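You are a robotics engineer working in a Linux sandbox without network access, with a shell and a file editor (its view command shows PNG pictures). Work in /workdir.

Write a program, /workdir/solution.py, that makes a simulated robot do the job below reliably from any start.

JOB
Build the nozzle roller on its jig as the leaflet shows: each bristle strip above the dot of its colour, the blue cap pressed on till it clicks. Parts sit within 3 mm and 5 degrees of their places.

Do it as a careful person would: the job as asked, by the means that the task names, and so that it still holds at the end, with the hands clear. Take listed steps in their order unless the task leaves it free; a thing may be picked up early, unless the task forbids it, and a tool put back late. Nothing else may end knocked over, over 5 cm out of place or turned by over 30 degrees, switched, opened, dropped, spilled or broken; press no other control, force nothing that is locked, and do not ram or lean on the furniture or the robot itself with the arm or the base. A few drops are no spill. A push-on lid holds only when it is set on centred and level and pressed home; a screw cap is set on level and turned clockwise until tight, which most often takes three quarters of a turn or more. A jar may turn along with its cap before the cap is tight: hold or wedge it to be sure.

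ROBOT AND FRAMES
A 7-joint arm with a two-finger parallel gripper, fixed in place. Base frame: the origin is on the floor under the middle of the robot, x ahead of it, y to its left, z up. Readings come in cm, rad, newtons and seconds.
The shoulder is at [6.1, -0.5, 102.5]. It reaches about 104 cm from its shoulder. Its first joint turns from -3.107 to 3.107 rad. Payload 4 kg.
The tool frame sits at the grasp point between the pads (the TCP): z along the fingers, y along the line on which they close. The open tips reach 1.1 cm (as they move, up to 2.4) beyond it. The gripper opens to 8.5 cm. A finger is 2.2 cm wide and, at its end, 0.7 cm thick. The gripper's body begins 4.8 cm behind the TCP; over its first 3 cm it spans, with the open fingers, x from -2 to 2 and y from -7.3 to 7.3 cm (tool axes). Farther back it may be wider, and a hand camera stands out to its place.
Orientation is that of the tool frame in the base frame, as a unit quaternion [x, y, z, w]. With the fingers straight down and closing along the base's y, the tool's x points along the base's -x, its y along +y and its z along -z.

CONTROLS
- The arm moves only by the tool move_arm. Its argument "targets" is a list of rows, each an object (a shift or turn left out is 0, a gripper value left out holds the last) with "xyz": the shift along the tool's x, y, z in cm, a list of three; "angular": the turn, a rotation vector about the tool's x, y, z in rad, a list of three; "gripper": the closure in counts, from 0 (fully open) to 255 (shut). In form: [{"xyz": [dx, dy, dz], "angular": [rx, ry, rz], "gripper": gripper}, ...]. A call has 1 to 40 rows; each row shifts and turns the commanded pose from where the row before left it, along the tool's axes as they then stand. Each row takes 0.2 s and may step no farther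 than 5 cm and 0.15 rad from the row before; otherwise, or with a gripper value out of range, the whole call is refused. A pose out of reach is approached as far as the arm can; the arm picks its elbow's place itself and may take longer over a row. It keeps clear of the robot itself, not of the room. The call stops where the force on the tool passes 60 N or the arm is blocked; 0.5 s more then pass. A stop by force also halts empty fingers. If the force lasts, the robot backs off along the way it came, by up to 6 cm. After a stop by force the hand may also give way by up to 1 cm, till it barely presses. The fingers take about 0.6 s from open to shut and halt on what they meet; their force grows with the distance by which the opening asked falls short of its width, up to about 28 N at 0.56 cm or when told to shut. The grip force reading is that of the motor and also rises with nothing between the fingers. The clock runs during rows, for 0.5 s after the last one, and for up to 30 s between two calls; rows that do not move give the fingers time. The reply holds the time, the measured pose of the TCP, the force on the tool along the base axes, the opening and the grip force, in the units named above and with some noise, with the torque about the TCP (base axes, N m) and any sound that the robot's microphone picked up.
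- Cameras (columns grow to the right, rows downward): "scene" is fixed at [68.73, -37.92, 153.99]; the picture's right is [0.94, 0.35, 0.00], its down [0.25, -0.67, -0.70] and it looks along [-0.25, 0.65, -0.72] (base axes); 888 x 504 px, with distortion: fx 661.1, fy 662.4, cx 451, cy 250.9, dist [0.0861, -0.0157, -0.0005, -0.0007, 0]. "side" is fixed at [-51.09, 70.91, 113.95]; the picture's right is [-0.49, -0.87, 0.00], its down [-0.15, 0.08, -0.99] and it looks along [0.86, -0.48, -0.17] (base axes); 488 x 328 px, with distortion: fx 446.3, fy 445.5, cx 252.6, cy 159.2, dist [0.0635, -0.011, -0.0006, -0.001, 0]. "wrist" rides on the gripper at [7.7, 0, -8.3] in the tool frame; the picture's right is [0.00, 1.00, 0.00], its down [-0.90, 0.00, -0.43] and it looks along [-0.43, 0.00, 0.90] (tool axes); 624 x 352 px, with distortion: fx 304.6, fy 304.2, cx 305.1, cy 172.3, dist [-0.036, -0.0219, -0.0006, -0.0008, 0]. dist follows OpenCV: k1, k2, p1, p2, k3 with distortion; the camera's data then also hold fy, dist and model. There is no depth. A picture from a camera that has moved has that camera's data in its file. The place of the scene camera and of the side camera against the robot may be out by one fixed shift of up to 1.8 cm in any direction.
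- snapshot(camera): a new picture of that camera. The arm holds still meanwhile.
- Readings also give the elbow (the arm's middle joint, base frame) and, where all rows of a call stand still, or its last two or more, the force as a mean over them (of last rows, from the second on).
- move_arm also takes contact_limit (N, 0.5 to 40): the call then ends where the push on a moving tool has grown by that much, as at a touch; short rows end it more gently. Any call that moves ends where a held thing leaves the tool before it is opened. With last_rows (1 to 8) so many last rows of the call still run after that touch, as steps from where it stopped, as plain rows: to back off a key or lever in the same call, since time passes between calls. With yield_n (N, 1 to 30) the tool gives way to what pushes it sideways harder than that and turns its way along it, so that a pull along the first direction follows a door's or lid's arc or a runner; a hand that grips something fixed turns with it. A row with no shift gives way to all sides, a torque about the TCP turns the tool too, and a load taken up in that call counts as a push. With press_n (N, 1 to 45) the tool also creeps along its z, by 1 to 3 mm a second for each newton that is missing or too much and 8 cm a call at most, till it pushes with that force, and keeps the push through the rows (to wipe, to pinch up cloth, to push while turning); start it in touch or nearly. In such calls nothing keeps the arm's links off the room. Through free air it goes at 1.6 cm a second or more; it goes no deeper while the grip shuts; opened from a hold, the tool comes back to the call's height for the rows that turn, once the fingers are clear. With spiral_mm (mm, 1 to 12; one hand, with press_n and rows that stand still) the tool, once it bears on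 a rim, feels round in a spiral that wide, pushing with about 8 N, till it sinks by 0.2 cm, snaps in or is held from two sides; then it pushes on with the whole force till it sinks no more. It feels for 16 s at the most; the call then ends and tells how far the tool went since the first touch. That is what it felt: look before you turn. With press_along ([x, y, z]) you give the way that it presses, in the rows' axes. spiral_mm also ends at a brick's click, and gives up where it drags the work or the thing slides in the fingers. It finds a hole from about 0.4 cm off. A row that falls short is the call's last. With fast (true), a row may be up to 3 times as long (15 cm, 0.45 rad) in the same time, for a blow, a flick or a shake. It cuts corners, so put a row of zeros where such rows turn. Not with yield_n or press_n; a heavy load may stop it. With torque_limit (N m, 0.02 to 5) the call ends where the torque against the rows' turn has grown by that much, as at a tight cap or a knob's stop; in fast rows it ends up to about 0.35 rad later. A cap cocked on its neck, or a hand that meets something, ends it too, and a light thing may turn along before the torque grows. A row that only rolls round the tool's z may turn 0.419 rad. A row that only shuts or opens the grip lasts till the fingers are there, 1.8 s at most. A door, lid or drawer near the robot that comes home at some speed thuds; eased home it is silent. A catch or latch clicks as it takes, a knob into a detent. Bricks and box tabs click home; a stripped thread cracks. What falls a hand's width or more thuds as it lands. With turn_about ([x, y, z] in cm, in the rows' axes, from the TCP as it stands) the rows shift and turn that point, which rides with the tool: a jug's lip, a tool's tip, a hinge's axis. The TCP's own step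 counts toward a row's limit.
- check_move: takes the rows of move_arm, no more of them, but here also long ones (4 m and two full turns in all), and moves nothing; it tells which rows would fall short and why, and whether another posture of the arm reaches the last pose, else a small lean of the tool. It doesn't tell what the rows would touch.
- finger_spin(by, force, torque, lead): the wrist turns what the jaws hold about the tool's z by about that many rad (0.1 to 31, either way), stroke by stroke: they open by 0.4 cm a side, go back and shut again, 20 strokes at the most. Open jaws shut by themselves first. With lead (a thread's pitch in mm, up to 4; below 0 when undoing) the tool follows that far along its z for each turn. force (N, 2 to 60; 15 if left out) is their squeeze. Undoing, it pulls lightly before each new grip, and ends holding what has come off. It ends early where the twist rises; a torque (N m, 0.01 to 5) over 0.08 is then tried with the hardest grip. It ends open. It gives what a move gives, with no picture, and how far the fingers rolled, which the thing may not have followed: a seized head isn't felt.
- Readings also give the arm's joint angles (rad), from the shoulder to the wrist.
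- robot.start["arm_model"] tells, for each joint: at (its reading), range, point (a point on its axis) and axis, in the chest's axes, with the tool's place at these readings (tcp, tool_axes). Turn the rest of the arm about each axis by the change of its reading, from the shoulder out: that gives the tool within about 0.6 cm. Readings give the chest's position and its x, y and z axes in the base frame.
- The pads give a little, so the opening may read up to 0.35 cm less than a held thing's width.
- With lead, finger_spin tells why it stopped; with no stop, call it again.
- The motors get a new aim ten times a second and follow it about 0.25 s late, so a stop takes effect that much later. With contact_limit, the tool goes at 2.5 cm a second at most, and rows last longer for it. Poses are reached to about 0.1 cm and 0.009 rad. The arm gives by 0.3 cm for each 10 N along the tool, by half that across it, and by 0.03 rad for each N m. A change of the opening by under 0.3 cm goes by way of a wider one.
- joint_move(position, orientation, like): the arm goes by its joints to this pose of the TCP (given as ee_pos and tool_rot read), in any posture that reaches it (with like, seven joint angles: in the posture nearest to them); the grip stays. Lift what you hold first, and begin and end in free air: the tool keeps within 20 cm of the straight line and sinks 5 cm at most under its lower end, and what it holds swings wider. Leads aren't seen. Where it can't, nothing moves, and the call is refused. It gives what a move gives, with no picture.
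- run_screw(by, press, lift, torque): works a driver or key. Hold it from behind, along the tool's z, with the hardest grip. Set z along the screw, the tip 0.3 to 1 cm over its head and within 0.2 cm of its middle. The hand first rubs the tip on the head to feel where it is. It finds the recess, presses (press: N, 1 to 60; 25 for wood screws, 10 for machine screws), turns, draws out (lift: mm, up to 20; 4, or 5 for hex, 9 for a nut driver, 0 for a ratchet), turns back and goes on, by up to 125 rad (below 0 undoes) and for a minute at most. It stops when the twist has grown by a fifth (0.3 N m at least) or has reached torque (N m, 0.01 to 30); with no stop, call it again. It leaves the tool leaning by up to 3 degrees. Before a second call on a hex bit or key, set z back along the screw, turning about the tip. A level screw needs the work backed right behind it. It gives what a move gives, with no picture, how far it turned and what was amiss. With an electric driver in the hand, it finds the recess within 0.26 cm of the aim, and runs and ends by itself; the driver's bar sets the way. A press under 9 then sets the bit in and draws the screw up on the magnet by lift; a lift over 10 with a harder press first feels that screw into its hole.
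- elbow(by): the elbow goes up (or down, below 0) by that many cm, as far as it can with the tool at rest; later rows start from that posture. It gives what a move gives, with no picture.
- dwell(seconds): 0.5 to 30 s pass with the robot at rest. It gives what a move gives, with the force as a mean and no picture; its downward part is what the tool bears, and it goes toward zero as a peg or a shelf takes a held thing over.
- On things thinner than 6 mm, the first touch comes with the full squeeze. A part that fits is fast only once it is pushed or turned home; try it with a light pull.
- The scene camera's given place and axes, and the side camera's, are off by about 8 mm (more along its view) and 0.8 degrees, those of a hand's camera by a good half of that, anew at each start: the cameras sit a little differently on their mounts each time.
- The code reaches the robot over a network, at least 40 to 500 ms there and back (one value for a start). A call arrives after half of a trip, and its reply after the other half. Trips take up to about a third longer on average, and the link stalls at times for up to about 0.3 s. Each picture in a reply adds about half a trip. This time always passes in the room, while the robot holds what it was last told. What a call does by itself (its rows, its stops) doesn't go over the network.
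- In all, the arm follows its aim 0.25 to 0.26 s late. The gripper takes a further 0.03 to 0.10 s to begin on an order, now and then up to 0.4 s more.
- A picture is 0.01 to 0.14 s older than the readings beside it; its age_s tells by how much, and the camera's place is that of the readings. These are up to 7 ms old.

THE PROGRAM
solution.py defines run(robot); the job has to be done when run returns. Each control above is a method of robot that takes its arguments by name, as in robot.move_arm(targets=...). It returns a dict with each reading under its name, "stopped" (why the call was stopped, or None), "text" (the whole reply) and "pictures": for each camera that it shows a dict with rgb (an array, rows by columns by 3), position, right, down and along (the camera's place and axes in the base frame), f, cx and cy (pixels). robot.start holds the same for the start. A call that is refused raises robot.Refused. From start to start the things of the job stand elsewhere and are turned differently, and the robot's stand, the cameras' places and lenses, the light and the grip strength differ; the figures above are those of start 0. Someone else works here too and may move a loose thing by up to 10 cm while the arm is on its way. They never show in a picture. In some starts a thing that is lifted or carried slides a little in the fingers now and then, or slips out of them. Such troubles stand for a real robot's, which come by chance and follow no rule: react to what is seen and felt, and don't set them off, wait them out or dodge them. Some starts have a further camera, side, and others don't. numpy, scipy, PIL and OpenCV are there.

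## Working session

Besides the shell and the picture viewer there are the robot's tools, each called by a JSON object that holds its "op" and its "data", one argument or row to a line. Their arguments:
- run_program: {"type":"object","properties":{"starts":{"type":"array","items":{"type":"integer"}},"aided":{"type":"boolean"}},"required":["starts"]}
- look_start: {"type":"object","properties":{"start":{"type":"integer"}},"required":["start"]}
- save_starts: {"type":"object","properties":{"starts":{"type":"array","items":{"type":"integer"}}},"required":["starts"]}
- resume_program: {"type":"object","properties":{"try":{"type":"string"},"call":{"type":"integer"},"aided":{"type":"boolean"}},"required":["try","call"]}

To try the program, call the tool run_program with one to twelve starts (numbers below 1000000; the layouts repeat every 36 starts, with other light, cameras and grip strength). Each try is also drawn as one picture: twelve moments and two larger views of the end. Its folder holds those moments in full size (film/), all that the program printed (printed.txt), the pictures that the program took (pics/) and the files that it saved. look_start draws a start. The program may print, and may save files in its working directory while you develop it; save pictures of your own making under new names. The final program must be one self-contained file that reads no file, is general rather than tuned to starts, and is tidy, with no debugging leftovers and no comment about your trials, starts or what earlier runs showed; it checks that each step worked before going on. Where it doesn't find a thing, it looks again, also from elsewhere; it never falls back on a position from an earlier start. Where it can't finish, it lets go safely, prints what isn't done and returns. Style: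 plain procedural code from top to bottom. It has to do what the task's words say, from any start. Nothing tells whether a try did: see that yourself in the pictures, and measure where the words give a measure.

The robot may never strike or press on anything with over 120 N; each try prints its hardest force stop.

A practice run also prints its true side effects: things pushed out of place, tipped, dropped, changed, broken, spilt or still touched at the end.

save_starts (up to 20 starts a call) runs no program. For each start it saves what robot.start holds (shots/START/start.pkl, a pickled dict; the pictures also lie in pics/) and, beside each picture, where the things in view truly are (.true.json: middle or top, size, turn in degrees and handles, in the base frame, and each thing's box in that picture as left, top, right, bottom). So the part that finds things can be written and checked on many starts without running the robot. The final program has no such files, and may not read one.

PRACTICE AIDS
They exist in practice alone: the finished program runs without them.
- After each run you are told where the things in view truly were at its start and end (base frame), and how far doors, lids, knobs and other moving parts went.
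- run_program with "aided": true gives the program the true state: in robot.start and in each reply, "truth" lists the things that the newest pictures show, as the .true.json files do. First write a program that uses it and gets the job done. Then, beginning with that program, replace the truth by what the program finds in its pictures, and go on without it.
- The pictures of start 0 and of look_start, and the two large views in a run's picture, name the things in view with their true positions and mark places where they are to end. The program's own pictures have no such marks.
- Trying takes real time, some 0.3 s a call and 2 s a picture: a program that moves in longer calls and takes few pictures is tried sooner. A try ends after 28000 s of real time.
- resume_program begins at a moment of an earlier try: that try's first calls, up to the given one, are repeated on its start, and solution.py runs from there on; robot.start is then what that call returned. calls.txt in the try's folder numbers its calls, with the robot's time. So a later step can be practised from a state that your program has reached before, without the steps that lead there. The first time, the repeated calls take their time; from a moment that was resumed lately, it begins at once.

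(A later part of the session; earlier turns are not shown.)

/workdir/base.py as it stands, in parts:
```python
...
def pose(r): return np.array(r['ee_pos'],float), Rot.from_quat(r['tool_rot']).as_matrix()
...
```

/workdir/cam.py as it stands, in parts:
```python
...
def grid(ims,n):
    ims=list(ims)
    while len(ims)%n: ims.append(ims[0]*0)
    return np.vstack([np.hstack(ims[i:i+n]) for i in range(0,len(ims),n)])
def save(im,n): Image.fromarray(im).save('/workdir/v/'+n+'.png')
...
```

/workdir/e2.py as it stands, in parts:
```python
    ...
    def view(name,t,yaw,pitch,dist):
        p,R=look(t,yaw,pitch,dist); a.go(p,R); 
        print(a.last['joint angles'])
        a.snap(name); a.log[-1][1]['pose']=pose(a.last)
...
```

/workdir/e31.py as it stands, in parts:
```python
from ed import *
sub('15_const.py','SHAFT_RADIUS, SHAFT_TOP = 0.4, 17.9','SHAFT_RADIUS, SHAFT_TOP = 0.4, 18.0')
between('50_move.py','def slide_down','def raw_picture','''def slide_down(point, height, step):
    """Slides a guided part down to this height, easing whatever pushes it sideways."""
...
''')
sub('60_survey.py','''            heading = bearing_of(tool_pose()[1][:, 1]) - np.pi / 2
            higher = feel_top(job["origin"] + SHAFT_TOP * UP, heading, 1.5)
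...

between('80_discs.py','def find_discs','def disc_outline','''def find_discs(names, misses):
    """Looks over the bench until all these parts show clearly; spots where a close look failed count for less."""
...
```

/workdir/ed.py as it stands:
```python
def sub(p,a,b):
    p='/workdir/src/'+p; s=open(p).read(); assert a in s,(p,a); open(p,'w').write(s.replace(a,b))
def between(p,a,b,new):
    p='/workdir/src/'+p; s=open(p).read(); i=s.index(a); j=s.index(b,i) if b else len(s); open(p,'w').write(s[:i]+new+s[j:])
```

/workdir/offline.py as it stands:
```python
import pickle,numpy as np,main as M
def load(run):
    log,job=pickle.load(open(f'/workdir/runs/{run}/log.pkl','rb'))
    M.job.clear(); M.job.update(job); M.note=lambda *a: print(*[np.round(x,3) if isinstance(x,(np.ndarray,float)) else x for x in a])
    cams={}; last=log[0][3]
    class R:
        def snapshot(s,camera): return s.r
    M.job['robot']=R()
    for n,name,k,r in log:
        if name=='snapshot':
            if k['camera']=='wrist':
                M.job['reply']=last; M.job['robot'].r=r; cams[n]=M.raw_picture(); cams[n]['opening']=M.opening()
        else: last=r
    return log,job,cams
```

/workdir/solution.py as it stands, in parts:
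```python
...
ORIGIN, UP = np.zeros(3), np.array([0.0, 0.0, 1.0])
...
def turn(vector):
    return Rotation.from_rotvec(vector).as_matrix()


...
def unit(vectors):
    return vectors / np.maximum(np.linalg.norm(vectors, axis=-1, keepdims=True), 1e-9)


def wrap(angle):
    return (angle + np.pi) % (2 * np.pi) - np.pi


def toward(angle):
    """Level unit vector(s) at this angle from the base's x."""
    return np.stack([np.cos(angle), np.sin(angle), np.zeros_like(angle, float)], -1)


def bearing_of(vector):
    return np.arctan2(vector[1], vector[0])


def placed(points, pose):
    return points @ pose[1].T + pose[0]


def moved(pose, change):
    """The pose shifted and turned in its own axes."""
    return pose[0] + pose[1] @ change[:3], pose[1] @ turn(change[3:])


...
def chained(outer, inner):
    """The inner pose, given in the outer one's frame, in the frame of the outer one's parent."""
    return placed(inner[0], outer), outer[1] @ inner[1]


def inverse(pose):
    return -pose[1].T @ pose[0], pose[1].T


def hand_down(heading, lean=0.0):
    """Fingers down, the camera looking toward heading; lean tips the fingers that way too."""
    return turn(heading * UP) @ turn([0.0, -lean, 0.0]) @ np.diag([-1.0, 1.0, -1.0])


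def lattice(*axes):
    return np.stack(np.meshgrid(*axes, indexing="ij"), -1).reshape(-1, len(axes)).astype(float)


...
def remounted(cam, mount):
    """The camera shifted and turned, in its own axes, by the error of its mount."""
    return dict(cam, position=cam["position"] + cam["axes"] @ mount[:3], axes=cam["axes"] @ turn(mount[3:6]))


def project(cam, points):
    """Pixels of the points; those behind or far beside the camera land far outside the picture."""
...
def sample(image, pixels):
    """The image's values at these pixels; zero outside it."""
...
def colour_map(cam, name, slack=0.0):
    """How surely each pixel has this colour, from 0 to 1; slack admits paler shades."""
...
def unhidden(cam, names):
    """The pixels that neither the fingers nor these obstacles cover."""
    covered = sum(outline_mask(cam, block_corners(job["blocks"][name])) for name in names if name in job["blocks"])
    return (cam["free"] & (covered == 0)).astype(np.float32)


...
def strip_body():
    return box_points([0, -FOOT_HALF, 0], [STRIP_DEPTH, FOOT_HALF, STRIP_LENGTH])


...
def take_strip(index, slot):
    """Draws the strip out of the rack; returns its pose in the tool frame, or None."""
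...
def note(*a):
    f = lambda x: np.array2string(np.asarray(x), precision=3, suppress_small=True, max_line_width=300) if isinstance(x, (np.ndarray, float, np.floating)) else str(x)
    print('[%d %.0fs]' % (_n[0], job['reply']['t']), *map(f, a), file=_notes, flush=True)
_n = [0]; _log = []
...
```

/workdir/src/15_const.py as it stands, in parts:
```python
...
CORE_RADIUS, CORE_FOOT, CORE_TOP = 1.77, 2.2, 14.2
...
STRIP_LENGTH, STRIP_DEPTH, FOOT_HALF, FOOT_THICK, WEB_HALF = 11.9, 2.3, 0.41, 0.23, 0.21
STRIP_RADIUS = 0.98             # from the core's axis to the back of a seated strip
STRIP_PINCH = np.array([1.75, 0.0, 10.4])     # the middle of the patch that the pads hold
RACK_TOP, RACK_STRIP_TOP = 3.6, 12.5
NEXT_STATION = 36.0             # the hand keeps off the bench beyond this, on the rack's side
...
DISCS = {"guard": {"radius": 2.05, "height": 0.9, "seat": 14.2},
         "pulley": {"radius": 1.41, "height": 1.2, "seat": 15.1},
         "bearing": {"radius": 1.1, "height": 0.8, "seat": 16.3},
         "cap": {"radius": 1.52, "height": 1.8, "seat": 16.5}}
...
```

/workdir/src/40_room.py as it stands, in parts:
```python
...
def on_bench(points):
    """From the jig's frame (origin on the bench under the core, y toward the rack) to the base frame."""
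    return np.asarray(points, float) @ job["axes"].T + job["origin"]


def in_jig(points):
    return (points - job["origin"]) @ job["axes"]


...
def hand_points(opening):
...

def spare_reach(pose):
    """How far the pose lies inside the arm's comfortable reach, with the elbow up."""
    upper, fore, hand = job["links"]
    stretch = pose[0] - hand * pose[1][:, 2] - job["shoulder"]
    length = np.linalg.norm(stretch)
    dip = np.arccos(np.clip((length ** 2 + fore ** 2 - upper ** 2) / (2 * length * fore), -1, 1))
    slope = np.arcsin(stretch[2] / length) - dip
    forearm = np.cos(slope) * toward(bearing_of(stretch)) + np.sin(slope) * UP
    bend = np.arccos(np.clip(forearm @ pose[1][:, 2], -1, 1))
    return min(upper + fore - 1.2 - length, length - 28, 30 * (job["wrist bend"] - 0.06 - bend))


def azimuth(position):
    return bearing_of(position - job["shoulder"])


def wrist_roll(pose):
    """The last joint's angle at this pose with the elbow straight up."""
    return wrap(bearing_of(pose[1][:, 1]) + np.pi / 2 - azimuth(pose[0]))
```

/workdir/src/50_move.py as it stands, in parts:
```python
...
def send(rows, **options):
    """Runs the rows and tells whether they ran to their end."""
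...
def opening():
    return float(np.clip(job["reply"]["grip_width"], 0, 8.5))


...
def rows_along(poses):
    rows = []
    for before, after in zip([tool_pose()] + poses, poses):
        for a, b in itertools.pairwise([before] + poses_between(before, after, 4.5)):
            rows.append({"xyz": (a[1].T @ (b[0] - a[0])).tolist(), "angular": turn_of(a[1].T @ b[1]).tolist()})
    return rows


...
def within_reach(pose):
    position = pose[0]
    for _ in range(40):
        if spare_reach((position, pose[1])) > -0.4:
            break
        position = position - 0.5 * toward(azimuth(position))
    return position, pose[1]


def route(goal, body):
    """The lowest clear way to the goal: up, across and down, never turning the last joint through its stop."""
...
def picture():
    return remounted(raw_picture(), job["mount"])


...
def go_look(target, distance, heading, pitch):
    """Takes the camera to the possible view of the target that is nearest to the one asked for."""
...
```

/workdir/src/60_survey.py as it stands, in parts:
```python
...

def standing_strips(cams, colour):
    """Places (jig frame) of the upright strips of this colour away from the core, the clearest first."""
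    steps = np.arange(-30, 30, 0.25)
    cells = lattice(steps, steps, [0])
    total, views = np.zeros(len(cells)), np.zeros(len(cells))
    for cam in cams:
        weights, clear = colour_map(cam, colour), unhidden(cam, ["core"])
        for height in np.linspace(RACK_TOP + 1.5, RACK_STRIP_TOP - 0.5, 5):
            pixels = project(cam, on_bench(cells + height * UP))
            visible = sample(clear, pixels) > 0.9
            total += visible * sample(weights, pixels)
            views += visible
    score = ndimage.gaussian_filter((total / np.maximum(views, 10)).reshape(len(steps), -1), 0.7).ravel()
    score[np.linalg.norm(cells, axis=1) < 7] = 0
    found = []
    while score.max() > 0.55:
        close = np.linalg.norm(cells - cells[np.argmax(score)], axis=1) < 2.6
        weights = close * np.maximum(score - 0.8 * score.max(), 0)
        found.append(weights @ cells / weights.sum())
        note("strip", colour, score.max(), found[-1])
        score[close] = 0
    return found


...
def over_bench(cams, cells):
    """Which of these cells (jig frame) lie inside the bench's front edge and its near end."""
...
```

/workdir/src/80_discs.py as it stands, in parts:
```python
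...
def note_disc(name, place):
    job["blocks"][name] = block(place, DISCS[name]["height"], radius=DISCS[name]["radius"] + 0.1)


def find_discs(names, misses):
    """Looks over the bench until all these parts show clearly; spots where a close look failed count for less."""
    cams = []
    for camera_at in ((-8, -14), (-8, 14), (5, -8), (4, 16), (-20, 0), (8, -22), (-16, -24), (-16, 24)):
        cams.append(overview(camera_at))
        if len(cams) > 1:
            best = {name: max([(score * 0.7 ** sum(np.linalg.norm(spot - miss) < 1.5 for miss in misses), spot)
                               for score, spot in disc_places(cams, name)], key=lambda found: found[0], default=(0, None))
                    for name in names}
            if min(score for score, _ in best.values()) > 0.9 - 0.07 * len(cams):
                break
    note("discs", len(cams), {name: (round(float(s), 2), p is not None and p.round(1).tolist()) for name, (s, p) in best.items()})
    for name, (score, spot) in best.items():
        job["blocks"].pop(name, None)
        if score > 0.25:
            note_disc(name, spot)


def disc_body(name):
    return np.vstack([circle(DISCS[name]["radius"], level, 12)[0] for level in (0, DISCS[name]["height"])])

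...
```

```bash
cd /workdir && python3 - <<'E'
from ed import *
between('40_room.py','def spare_reach(','def azimuth','''def arm_shape(pose):
    """The wrist's distance from the shoulder and the forearm's direction in the tool frame, with the elbow up."""
    upper, fore, hand = job["links"]
    stretch = pose[0] - hand * pose[1][:, 2] - job["shoulder"]
    length = np.linalg.norm(stretch)
    dip = np.arccos(np.clip((length ** 2 + fore ** 2 - upper ** 2) / (2 * length * fore), -1, 1))
    slope = np.arcsin(stretch[2] / length) - dip
    return length, (np.cos(slope) * toward(bearing_of(stretch)) + np.sin(slope) * UP) @ pose[1]


def spare_reach(pose):
    """How far the pose lies inside the arm's comfortable reach."""
    length, forearm = arm_shape(pose)
    bend = np.arccos(np.clip(forearm[2], -1, 1))
    return min(sum(job["links"][:2]) - 1.2 - length, length - 28, 30 * (job["wrist bend"] - 0.06 - bend))


''')
s=open('src/40_room.py').read()
s=s.replace('''"""The last joint's angle at this pose with the elbow straight up."""''','''"""The last joint's angle at this pose with the elbow straight up, if the tool does not lean sideways."""''')
s+='''

def strain(pose):
    """How awkward a pose is for the arm: near the end of its reach or of the wrist's roll, or with the wrist straight."""
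    forearm, roll = arm_shape(pose)[1], wrist_roll(pose)
    twist = wrap(bearing_of(forearm) - roll)
    excess = [1 - spare_reach(pose), 4 * (max(abs(roll), abs(roll + twist)) - 2.6), 5 * (0.45 - np.hypot(*forearm[:2])),
              2 * (abs(twist) - 1.2)]
    return np.maximum(excess, 0).sum()
'''
open('src/40_room.py','w').write(s)
sub('50_move.py','''        if spare_reach((position, pose[1])) > -0.4:''','''        if spare_reach((position, pose[1])) > -0.4 or arm_shape((position, pose[1]))[0] < 32:''')
between('60_survey.py','def standing_strips(','    score = ndimage.gaussian','''def colour_votes(cams, colour, points, hiding):
    """For each point: in how many pictures it has this colour, and in how many these obstacles leave it in view."""
    total, views = 0, 0
    for cam in cams:
        pixels = project(cam, points)
        visible = sample(unhidden(cam, hiding), pixels) > 0.9
        total, views = total + visible * sample(colour_map(cam, colour), pixels), views + visible
    return total, views


def standing_strips(cams, colour):
    """Places (jig frame) of the upright strips of this colour away from the core, the clearest first."""
    steps = np.arange(-30, 30, 0.25)
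    cells = lattice(steps, steps, [0])
    heights = np.linspace(RACK_TOP + 1.5, RACK_STRIP_TOP - 0.5, 5)
    total, views = np.sum(colour_votes(cams, colour, on_bench(cells + heights[:, None, None] * UP), ["core"]), 1)
''')
sub('80_discs.py','''            note_disc(name, spot)


def disc_body''','''            note_disc(name, spot)
    return cams


def disc_body''')
open('src/85_fallen.py','w').write('''

# ---------------------------------------------------------------- a strip that has fallen

def tall_things():
    return [name for name in job["blocks"] if name.startswith(("core", "shaft", "strip", "leaflet"))]


def strip_mass(cams, colour):
    """A strip's pose along the longest body of this colour that the pictures agree on, or None."""
    steps = np.arange(-32, 36, 0.4)
    cells = lattice(steps, steps, np.arange(0.4, 12, 0.5))
    total, views = colour_votes(cams, colour, on_bench(cells), tall_things())
    solid = (total > np.maximum(0.7 * views, 1.4)) & over_bench(cams, cells + [2, 2, 0])
    labels, count = ndimage.label(ndimage.binary_dilation(solid.reshape(len(steps), len(steps), -1)))
    bodies = [on_bench(cells[solid & (labels.ravel() == label + 1)]) for label in range(count)]
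    body = max(bodies, key=lambda body: len(body) * min(np.linalg.norm(np.ptp(body, axis=0)), 10) ** 2, default=[])
    if len(body) < 20:
        return None
    along = np.linalg.svd(body - body.mean(0), full_matrices=False)[2][0]
    level = unit(np.cross(UP, along) + 1e-6)
    axes = np.column_stack([level, np.cross(along, level), along])
    note("mass", len(body), in_jig(body.mean(0)), along @ job["axes"], np.ptp(body @ axes, axis=0))
    return body.mean(0) - axes @ STRIP_MIDDLE, axes


def look_at_fallen(strip):
    """Close pictures of the strip from both its sides and from above."""
    middle, across = placed(STRIP_MIDDLE, strip), bearing_of(np.cross(UP, strip[1][:, 2]))
    across += np.pi * (abs(wrist_roll((middle, hand_down(across)))) > np.pi / 2)
    cams = []
    for heading, pitch in ((across, 50), (across, 85), (across + np.pi, 55)):
        go_look(middle, 24, heading, np.radians(pitch))
        cams.append(picture())
    return cams
''')
sub('15_const.py','RACK_TOP, RACK_STRIP','STRIP_MIDDLE = np.array([STRIP_DEPTH, 0.0, STRIP_LENGTH]) / 2\nRACK_TOP, RACK_STRIP')
E
cat > dev_drop.py <<'E'


import random as _rd
def _drop(index, colour, lo=0.25, hi=1.0):
    direction = job["dots"][colour] + np.pi * (index % 2)
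    slot = job["origin"] + STRIP_RADIUS * toward(direction) + CORE_TOP * UP, turn(direction * UP)
    held = take_strip(index, slot)
    if held is None: return
    beside = moved(slot, np.array([1.3, 0, 1.0, 0, 0, 0]))
    rows = rows_along(route(chained(beside, inverse(held)), np.vstack([hand_points(opening()), placed(strip_body(), held)]))) + [{}] * 3
    k = int(_rd.uniform(lo, hi) * (len(rows) - 3)); rows[k] = dict(rows[k], gripper=225)
    send(rows); note('! dropped', index, k, len(rows))
E
cat > dev_x.py <<'E'

def fit_strips():
    for index in (_rd.choice((0, 1)), _rd.choice((2, 3))):
        colour = job["strips"][index][0]
        _drop(index, colour)
        cams = find_discs(list(DISCS), [])
        s = strip_mass(cams, colour)
        if s is not None:
            close = look_at_fallen(s); n = _n[0]
            s2 = strip_mass(cams + close, colour)
            job.setdefault('fallen', []).append((colour, n, len(cams), s, s2, dict(job['blocks'])))
def fit_discs(): pass
E
./build.sh; cat dev_drop.py dev_x.py >> solution.py; python3 - <<'E'
from offline import *
import time
for run in ('020_start8','020_start10','020_start13','020_start18'):
    log,job,cams=load(run); cs=[M.remounted(cams[n],job['mount']) for n in sorted(cams)[-3:]]
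    t=time.time(); M.strip_mass(cs,'yellow'); print(time.time()-t)
E
```

```text
bench [-23.5 -22. ]
mass 70 [-10.92    9.      1.571] [ 0.983  0.146 -0.116] [0.733 4.712 9.33 ]
2.384160041809082
bench [-24.  -22.5]
mass 490 [ -2.516 -12.477   4.618] [-0.073  0.669  0.74 ] [ 3.742  8.508 18.199]
2.3023078441619873
bench [-24. -22.]
mass 676 [-8.961 -3.094  1.725] [ 0.598 -0.801 -0.027] [ 2.021  4.237 11.17 ]
0.44997453689575195
bench [-23.5 -22. ]
mass 1364 [2.572 6.27  3.431] [ 0.55  -0.631 -0.547] [ 2.496 10.842 17.253]
0.4367060661315918
```

{"op": "run_program", "data": {
  "starts": [8,10,13,18,20,22],
  "aided": true
}}

```text
start 8: the program ran to its end; ended at 223 s after 87 calls; force stops 0; side effects: none; picture: runs/021_start8/film.png
truly, at the start (base frame, cm): yellow bristle strip middle [44.9, 20.2, 78.5], turned -45.0 degrees; green bristle strip middle [52.0, 27.2, 78.5], turned -45.0 degrees; yellow bristle strip middle [55.5, 30.8, 78.5], turned -45.0 degrees; green bristle strip middle [48.4, 23.7, 78.5], turned -45.0 degrees; red thread guard middle [79.7, 12.8, 72.4], turned -48.0 degrees; white toothed pulley middle [47.9, 7.0, 72.6], turned -173.0 degrees; sealed bearing middle [49.4, 15.0, 72.4], turned 107.0 degrees; blue bearing cap middle [72.0, 11.8, 72.9], turned 71.0 degrees
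truly, at the end (base frame, cm): yellow bristle strip middle [44.9, 20.2, 78.5], turned -45.0 degrees; green bristle strip middle [52.0, 27.2, 78.5], turned -45.0 degrees; yellow bristle strip middle [63.5, 29.8, 72.3], turned -43.0 degrees; green bristle strip middle [66.6, 27.2, 72.8], turned -124.0 degrees; red thread guard middle [79.7, 12.8, 72.4], turned -48.0 degrees; white toothed pulley middle [47.9, 7.0, 72.6], turned -173.0 degrees; sealed bearing middle [49.4, 15.0, 72.4], turned 107.0 degrees; blue bearing cap middle [72.0, 11.8, 72.9], turned 71.0 degrees; leaflet middle [77.1, 33.7, 86.8], turned -45.0 degrees; electric cross screwdriver middle [41.6, 54.4, 87.9], turned -45.0 degrees; red scrap tray middle [37.3, 34.5, 73.2], turned -45.0 degrees; way bar (green end pushed in: it drives in; red: o middle [42.0, 54.7, 82.8], slid to -0.5 (shut -0.5, open 0.5)
truly, parts that move: way bar (green end pushed in: it drives in; red: o slides from -5 (shut) to 5 (open) mm: -5 at the start, -5 to -5 on the way, -5 at the end; electric cross screwdriver shaft turns from 0 (shut) to 360 (open) degrees: 0 at the start, 0 to 0 on the way, 0 at the end
Not done: yellow strip, yellow strip, green strip, green strip, guard, pulley, bearing, cap

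start 10: the program ran to its end; ended at 228 s after 92 calls; force stops 0; side effects: none; picture: runs/021_start10/film.png
truly, at the start (base frame, cm): yellow bristle strip middle [44.9, 34.3, 78.5], turned -45.0 degrees; green bristle strip middle [52.0, 41.4, 78.5], turned -45.0 degrees; yellow bristle strip middle [55.5, 44.9, 78.5], turned -45.0 degrees; green bristle strip middle [48.4, 37.8, 78.5], turned -45.0 degrees; red thread guard middle [49.4, 21.5, 72.4], turned 138.0 degrees; white toothed pulley middle [36.4, 33.2, 72.6], turned 141.0 degrees; sealed bearing middle [63.6, 22.7, 72.4], turned 84.0 degrees; blue bearing cap middle [59.2, 17.0, 72.9], turned -80.0 degrees
truly, at the end (base frame, cm): yellow bristle strip middle [53.3, 38.3, 75.8], turned -126.0 degrees; green bristle strip middle [64.4, 27.3, 73.5], turned -116.0 degrees; yellow bristle strip middle [55.5, 44.9, 78.5], turned -45.0 degrees; green bristle strip middle [48.6, 37.9, 78.6], turned -44.0 degrees; red thread guard middle [49.4, 21.5, 72.4], turned 138.0 degrees; white toothed pulley middle [36.4, 33.2, 72.6], turned 141.0 degrees; sealed bearing middle [63.6, 22.7, 72.4], turned 84.0 degrees; blue bearing cap middle [59.2, 17.0, 72.9], turned -80.0 degrees; leaflet middle [68.8, 50.6, 86.8], turned -42.0 degrees
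truly, parts that move: way bar (green end pushed in: it drives in; red: o slides from -5 (shut) to 5 (open) mm: -5 at the start, -5 to -5 on the way, -5 at the end; electric cross screwdriver shaft turns from 0 (shut) to 360 (open) degrees: 0 at the start, 0 to 0 on the way, 0 at the end
Not done: yellow strip, yellow strip, green strip, green strip, guard, pulley, bearing, cap

start 13: the program ran to its end; ended at 213 s after 89 calls; force stops 0; side effects: none; picture: runs/021_start13/film.png
truly, at the start (base frame, cm): yellow bristle strip middle [41.4, 30.8, 78.5], turned -45.0 degrees; green bristle strip middle [48.4, 37.8, 78.5], turned -45.0 degrees; yellow bristle strip middle [52.0, 41.4, 78.5], turned -45.0 degrees; green bristle strip middle [44.9, 34.3, 78.5], turned -45.0 degrees; red thread guard middle [67.8, 19.1, 72.4], turned 130.0 degrees; white toothed pulley middle [47.6, 28.1, 72.6], turned 107.0 degrees; sealed bearing middle [44.3, 16.5, 72.4], turned -100.0 degrees; blue bearing cap middle [71.7, 23.3, 72.9], turned -68.0 degrees; electric cross screwdriver middle [38.1, 65.0, 87.9], turned -45.0 degrees
truly, at the end (base frame, cm): yellow bristle strip middle [49.9, 31.4, 75.1], turned -141.0 degrees; green bristle strip middle [48.4, 37.8, 78.5], turned -45.0 degrees; yellow bristle strip middle [52.0, 41.4, 78.5], turned -45.0 degrees; green bristle strip middle [54.2, 26.3, 73.8], turned 157.0 degrees; red thread guard middle [67.8, 19.1, 72.4], turned 130.0 degrees; white toothed pulley middle [47.6, 28.1, 72.6], turned 107.0 degrees; sealed bearing middle [44.3, 16.5, 72.4], turned -100.0 degrees; blue bearing cap middle [71.7, 23.3, 72.9], turned -68.0 degrees; leaflet middle [71.2, 42.3, 86.8], turned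 -49.0 degrees; red scrap tray middle [33.8, 45.1, 73.2], turned -45.0 degrees; electric cross screwdriver middle [38.1, 65.0, 87.9], turned -45.0 degrees; way bar (green end pushed in: it drives in; red: o middle [38.4, 65.3, 82.8], slid to -0.5 (shut -0.5, open 0.5)
truly, parts that move: way bar (green end pushed in: it drives in; red: o slides from -5 (shut) to 5 (open) mm: -5 at the start, -5 to -5 on the way, -5 at the end; electric cross screwdriver shaft turns from 0 (shut) to 360 (open) degrees: 0 at the start, 0 to 0 on the way, 0 at the end
Not done: yellow strip, yellow strip, green strip, green strip, guard, pulley, bearing, cap

start 18: the program ran to its end; ended at 252 s after 98 calls; force stops 0; side effects: none; picture: runs/021_start18/film.png
truly, at the start (base frame, cm): yellow bristle strip middle [48.4, 16.6, 78.5], turned -45.0 degrees; green bristle strip middle [55.5, 23.7, 78.5], turned -45.0 degrees; yellow bristle strip middle [59.0, 27.2, 78.5], turned -45.0 degrees; green bristle strip middle [52.0, 20.2, 78.5], turned -45.0 degrees; red thread guard middle [79.1, 8.8, 72.4], turned 121.0 degrees; white toothed pulley middle [69.9, 22.0, 72.6], turned 102.0 degrees; sealed bearing middle [55.2, 4.6, 72.4], turned -135.0 degrees; blue bearing cap middle [71.8, 2.2, 72.9], turned -19.0 degrees; electric cross screwdriver middle [45.2, 50.9, 87.9], turned -45.0 degrees; red belt middle [26.1, 35.3, 74.1], turned -45.0 degrees; cross head screw middle [28.1, 48.7, 78.1], turned -45.0 degrees; red scrap tray middle [40.9, 31.0, 73.2], turned -45.0 degrees; way bar (green end pushed in: it drives in; red: o middle [45.5, 51.2, 82.8], slid to -0.5 (shut -0.5, open 0.5); cross head screw middle [30.5, 53.1, 78.1], turned -45.0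 degrees; grey sole plate middle [21.1, 54.6, 78.6], turned -45.0 degrees; purple roller middle [10.6, 46.2, 74.3], turned -45.0 degrees
truly, at the end (base frame, cm): yellow bristle strip middle [48.4, 16.6, 78.5], turned -45.0 degrees; green bristle strip middle [55.5, 23.7, 78.5], turned -45.0 degrees; yellow bristle strip middle [60.0, 26.3, 80.5], turned -45.0 degrees; green bristle strip middle [70.4, 23.9, 73.4], turned -22.0 degrees; red thread guard middle [79.1, 8.8, 72.4], turned 121.0 degrees; white toothed pulley middle [69.9, 22.0, 72.6], turned 102.0 degrees; sealed bearing middle [55.2, 4.6, 72.4], turned -135.0 degrees; blue bearing cap middle [71.8, 2.2, 72.9], turned -19.0 degrees; leaflet middle [80.6, 30.2, 86.8], turned -45.0 degrees; electric cross screwdriver middle [45.2, 50.9, 87.9], turned -45.0 degrees; way bar (green end pushed in: it drives in; red: o middle [45.5, 51.2, 82.8], slid to -0.5 (shut -0.5, open 0.5); red scrap tray middle [40.9, 31.0, 73.2], turned -45.0 degrees; electric cross screwdriver shaft middle [45.1, 50.8, 77.5], turned to 0.0 degrees (shut 0.0, open 360.0)
truly, parts that move: way bar (green end pushed in: it drives in; red: o slides from -5 (shut) to 5 (open) mm: -5 at the start, -5 to -5 on the way, -5 at the end; electric cross screwdriver shaft turns from 0 (shut) to 360 (open) degrees: 0 at the start, 0 to 0 on the way, 0 at the end
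Not done: yellow strip, yellow strip, green strip, green strip, guard, pulley, bearing, cap

start 20: the program ran to its end; ended at 269 s after 104 calls; force stops 0; side effects: none; picture: runs/021_start20/film.png
truly, at the start (base frame, cm): yellow bristle strip middle [37.8, 27.2, 78.5], turned -45.0 degrees; green bristle strip middle [44.9, 34.3, 78.5], turned -45.0 degrees; yellow bristle strip middle [48.4, 37.8, 78.5], turned -45.0 degrees; green bristle strip middle [41.4, 30.8, 78.5], turned -45.0 degrees; red thread guard middle [66.5, 23.6, 72.4], turned -24.0 degrees; white toothed pulley middle [55.4, 38.5, 72.6], turned 46.0 degrees; sealed bearing middle [56.6, 14.0, 72.4], turned -19.0 degrees; blue bearing cap middle [41.9, 18.3, 72.9], turned 58.0 degrees; electric cross screwdriver middle [34.6, 61.5, 87.9], turned -45.0 degrees; red scrap tray middle [30.3, 41.6, 73.2], turned -45.0 degrees; red belt middle [15.5, 45.9, 74.1], turned -45.0 degrees; way bar (green end pushed in: it drives in; red: o middle [34.9, 61.8, 82.8], slid to -0.5 (shut -0.5, open 0.5)
truly, at the end (base frame, cm): yellow bristle strip middle [54.9, 15.3, 72.3], turned -48.0 degrees; green bristle strip middle [44.9, 34.3, 78.5], turned -45.0 degrees; yellow bristle strip middle [48.4, 37.8, 78.5], turned -45.0 degrees; green bristle strip middle [52.7, 19.0, 72.9], turned 47.0 degrees; red thread guard middle [66.5, 23.6, 72.4], turned -24.0 degrees; white toothed pulley middle [55.4, 38.5, 72.6], turned 46.0 degrees; sealed bearing middle [56.7, 13.9, 72.4], turned -20.0 degrees; blue bearing cap middle [41.9, 18.3, 72.9], turned 58.0 degrees; leaflet middle [70.0, 40.8, 86.8], turned -45.0 degrees; red scrap tray middle [30.3, 41.6, 73.2], turned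 -45.0 degrees
truly, parts that move: way bar (green end pushed in: it drives in; red: o slides from -5 (shut) to 5 (open) mm: -5 at the start, -5 to -5 on the way, -5 at the end; electric cross screwdriver shaft turns from 0 (shut) to 360 (open) degrees: 0 at the start, 0 to 0 on the way, 0 at the end
Not done: yellow strip, yellow strip, green strip, green strip, guard, pulley, bearing, cap

start 22: the program ran to its end; ended at 226 s after 89 calls; force stops 0; side effects: none; picture: runs/021_start22/film.png
truly, at the start (base frame, cm): yellow bristle strip middle [44.9, 27.2, 78.5], turned -45.0 degrees; green bristle strip middle [52.0, 34.3, 78.5], turned -45.0 degrees; yellow bristle strip middle [55.5, 37.8, 78.5], turned -45.0 degrees; green bristle strip middle [48.4, 30.8, 78.5], turned -45.0 degrees; red thread guard middle [38.5, 22.4, 72.4], turned -11.0 degrees; white toothed pulley middle [58.4, 2.8, 72.6], turned 86.0 degrees; sealed bearing middle [60.9, 7.4, 72.4], turned -41.0 degrees; blue bearing cap middle [64.8, 13.3, 72.9], turned -19.0 degrees
truly, at the end (base frame, cm): yellow bristle strip middle [51.2, 13.4, 73.2], turned -52.0 degrees; green bristle strip middle [52.0, 34.3, 78.5], turned -45.0 degrees; yellow bristle strip middle [55.5, 37.8, 78.5], turned -45.0 degrees; green bristle strip middle [60.9, 33.3, 73.0], turned -50.0 degrees; red thread guard middle [38.5, 22.4, 72.4], turned -11.0 degrees; white toothed pulley middle [58.4, 2.8, 72.6], turned 86.0 degrees; sealed bearing middle [60.9, 7.4, 72.4], turned -41.0 degrees; blue bearing cap middle [64.8, 13.3, 72.9], turned -19.0 degrees; leaflet middle [70.9, 44.1, 86.8], turned -44.0 degrees; electric cross screwdriver middle [41.6, 61.5, 87.9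], turned -45.0 degrees; way bar (green end pushed in: it drives in; red: o middle [42.0, 61.8, 82.8], slid to -0.5 (shut -0.5, open 0.5); red scrap tray middle [37.3, 41.6, 73.2], turned -45.0 degrees; electric cross screwdriver shaft middle [41.6, 61.4, 77.5], turned to 0.0 degrees (shut 0.0, open 360.0)
truly, parts that move: way bar (green end pushed in: it drives in; red: o slides from -5 (shut) to 5 (open) mm: -5 at the start, -5 to -5 on the way, -5 at the end; electric cross screwdriver shaft turns from 0 (shut) to 360 (open) degrees: 0 at the start, 0 to 0 on the way, 0 at the end
Not done: yellow strip, yellow strip, green strip, green strip, guard, pulley, bearing, cap
```

```bash
cd /workdir; grep -h -E "mass|dropped|CRASH|STOP" runs/021*/notes.txt | cut -c1-140; cat > u33.py <<'E'
from offline import *
import cam as C, cv2, sys, glob
ims=[]
for d in sorted(glob.glob('runs/021*')):
    log,job,cams=load(d[5:])
    for colour,n,k,s,s2,blocks in job.get('fallen',[]):
        for m in [x for x in sorted(cams) if x<=n][-3:]:
            ims.append(cv2.resize(np.clip(cams[m]['rgb'],0,255).astype(np.uint8)[20:320,150:470],None,fx=0.85,fy=0.85))
C.save(C.grid(ims,6),'a')
E
rm -f v/a.png; python3 u33.py
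```

```text
[39 85s] ! dropped 0 24 36
[54 118s] mass 1699 [-3.437 10.843  4.227] [ 0.295 -0.747 -0.596] [ 5.561 13.763 11.571]
[60 142s] mass 1223 [-3.26  11.035  3.605] [ 0.285 -0.799 -0.53 ] [ 4.493  9.6   11.764]
[70 170s] ! dropped 3 18 24
[85 202s] mass 1773 [-3.407 -4.001  3.289] [ 0.259 -0.87  -0.419] [ 2.986 10.444 17.373]
[91 224s] mass 1408 [-3.253 -4.598  2.477] [ 0.3   -0.942 -0.152] [ 2.894 10.095 12.323]
[36 74s] ! dropped 0 18 36
[51 106s] mass 2098 [-5.507  8.695  4.367] [-0.129 -0.847  0.516] [ 2.906 12.063 14.662]
[57 128s] mass 1412 [-5.356  9.325  3.179] [0.072 0.984 0.161] [ 2.278  8.551 11.717]
[67 156s] ! dropped 2 22 51
[82 186s] mass 1804 [-5.546  0.952  3.06 ] [-0.942 -0.337 -0.009] [ 4.036  9.075 11.878]
[88 208s] mass 1416 [-5.161  1.282  2.423] [0.944 0.299 0.141] [ 3.971  7.591 11.788]
[37 78s] ! dropped 1 5 21
[49 100s] mass 446 [ 3.174 12.43   6.357] [-0.036 -0.127  0.991] [ 2.968  4.322 11.871]
[55 120s] mass 284 [ 2.994 12.552  7.442] [ 0.005  0.246 -0.969] [ 1.271  2.449 10.578]
[66 155s] ! dropped 2 44 51
[91 221s] mass 1707 [6.645 2.895 4.092] [-0.767 -0.267  0.583] [ 6.589 12.626 19.091]
[97 246s] mass 1007 [7.815 2.817 1.928] [ 0.907  0.415 -0.072] [ 2.743  5.649 12.197]
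[36 75s] ! dropped 0 13 36
[57 127s] mass 479 [-8.195 -6.961  1.38 ] [ 0.998 -0.066  0.002] [ 2.021  3.516 11.256]
[63 149s] mass 422 [-8.247 -6.915  1.086] [ 0.998 -0.06   0.009] [ 2.032  2.093 11.256]
[73 177s] ! dropped 2 15 51
[97 240s] mass 1200 [-7.55  -3.248  2.498] [-0.056  0.996 -0.066] [ 2.441  7.803 11.7  ]
[103 264s] mass 952 [-7.513 -3.213  1.973] [-0.06   0.997 -0.046] [ 2.396  5.831 11.661]
[36 78s] ! dropped 0 12 37
[51 114s] mass 238 [-17.19   -0.708   1.986] [-0.638 -0.77  -0.017] [ 0.555  4.066 11.385]
[57 136s] mass 180 [-17.362  -0.853   1.617] [-0.638 -0.77  -0.013] [ 0.773  2.514 11.382]
[67 166s] ! dropped 2 17 51
[82 200s] mass 898 [3.613 6.282 2.03 ] [ 0.998 -0.061  0.002] [ 2.45   5.51  12.049]
[88 222s] mass 719 [3.369 6.392 1.559] [ 0.997 -0.067 -0.044] [ 2.315  3.695 11.687]
[37 84s] ! dropped 1 9 21
[49 107s] mass 674 [6.915 7.782 2.174] [ 0.959 -0.091 -0.27 ] [ 3.811  7.923 13.362]
[55 130s] mass 453 [7.899 7.401 1.145] [1.    0.021 0.002] [ 1.983  2.505 11.215]
[65 160s] ! dropped 2 45 51
[80 193s] mass 1192 [7.803 3.085 2.285] [-0.148  0.989 -0.014] [ 4.57   6.081 11.535]
[86 218s] mass 787 [8.269 3.366 1.543] [ 0.193 -0.981 -0.033] [ 2.495  3.613 11.573]
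```

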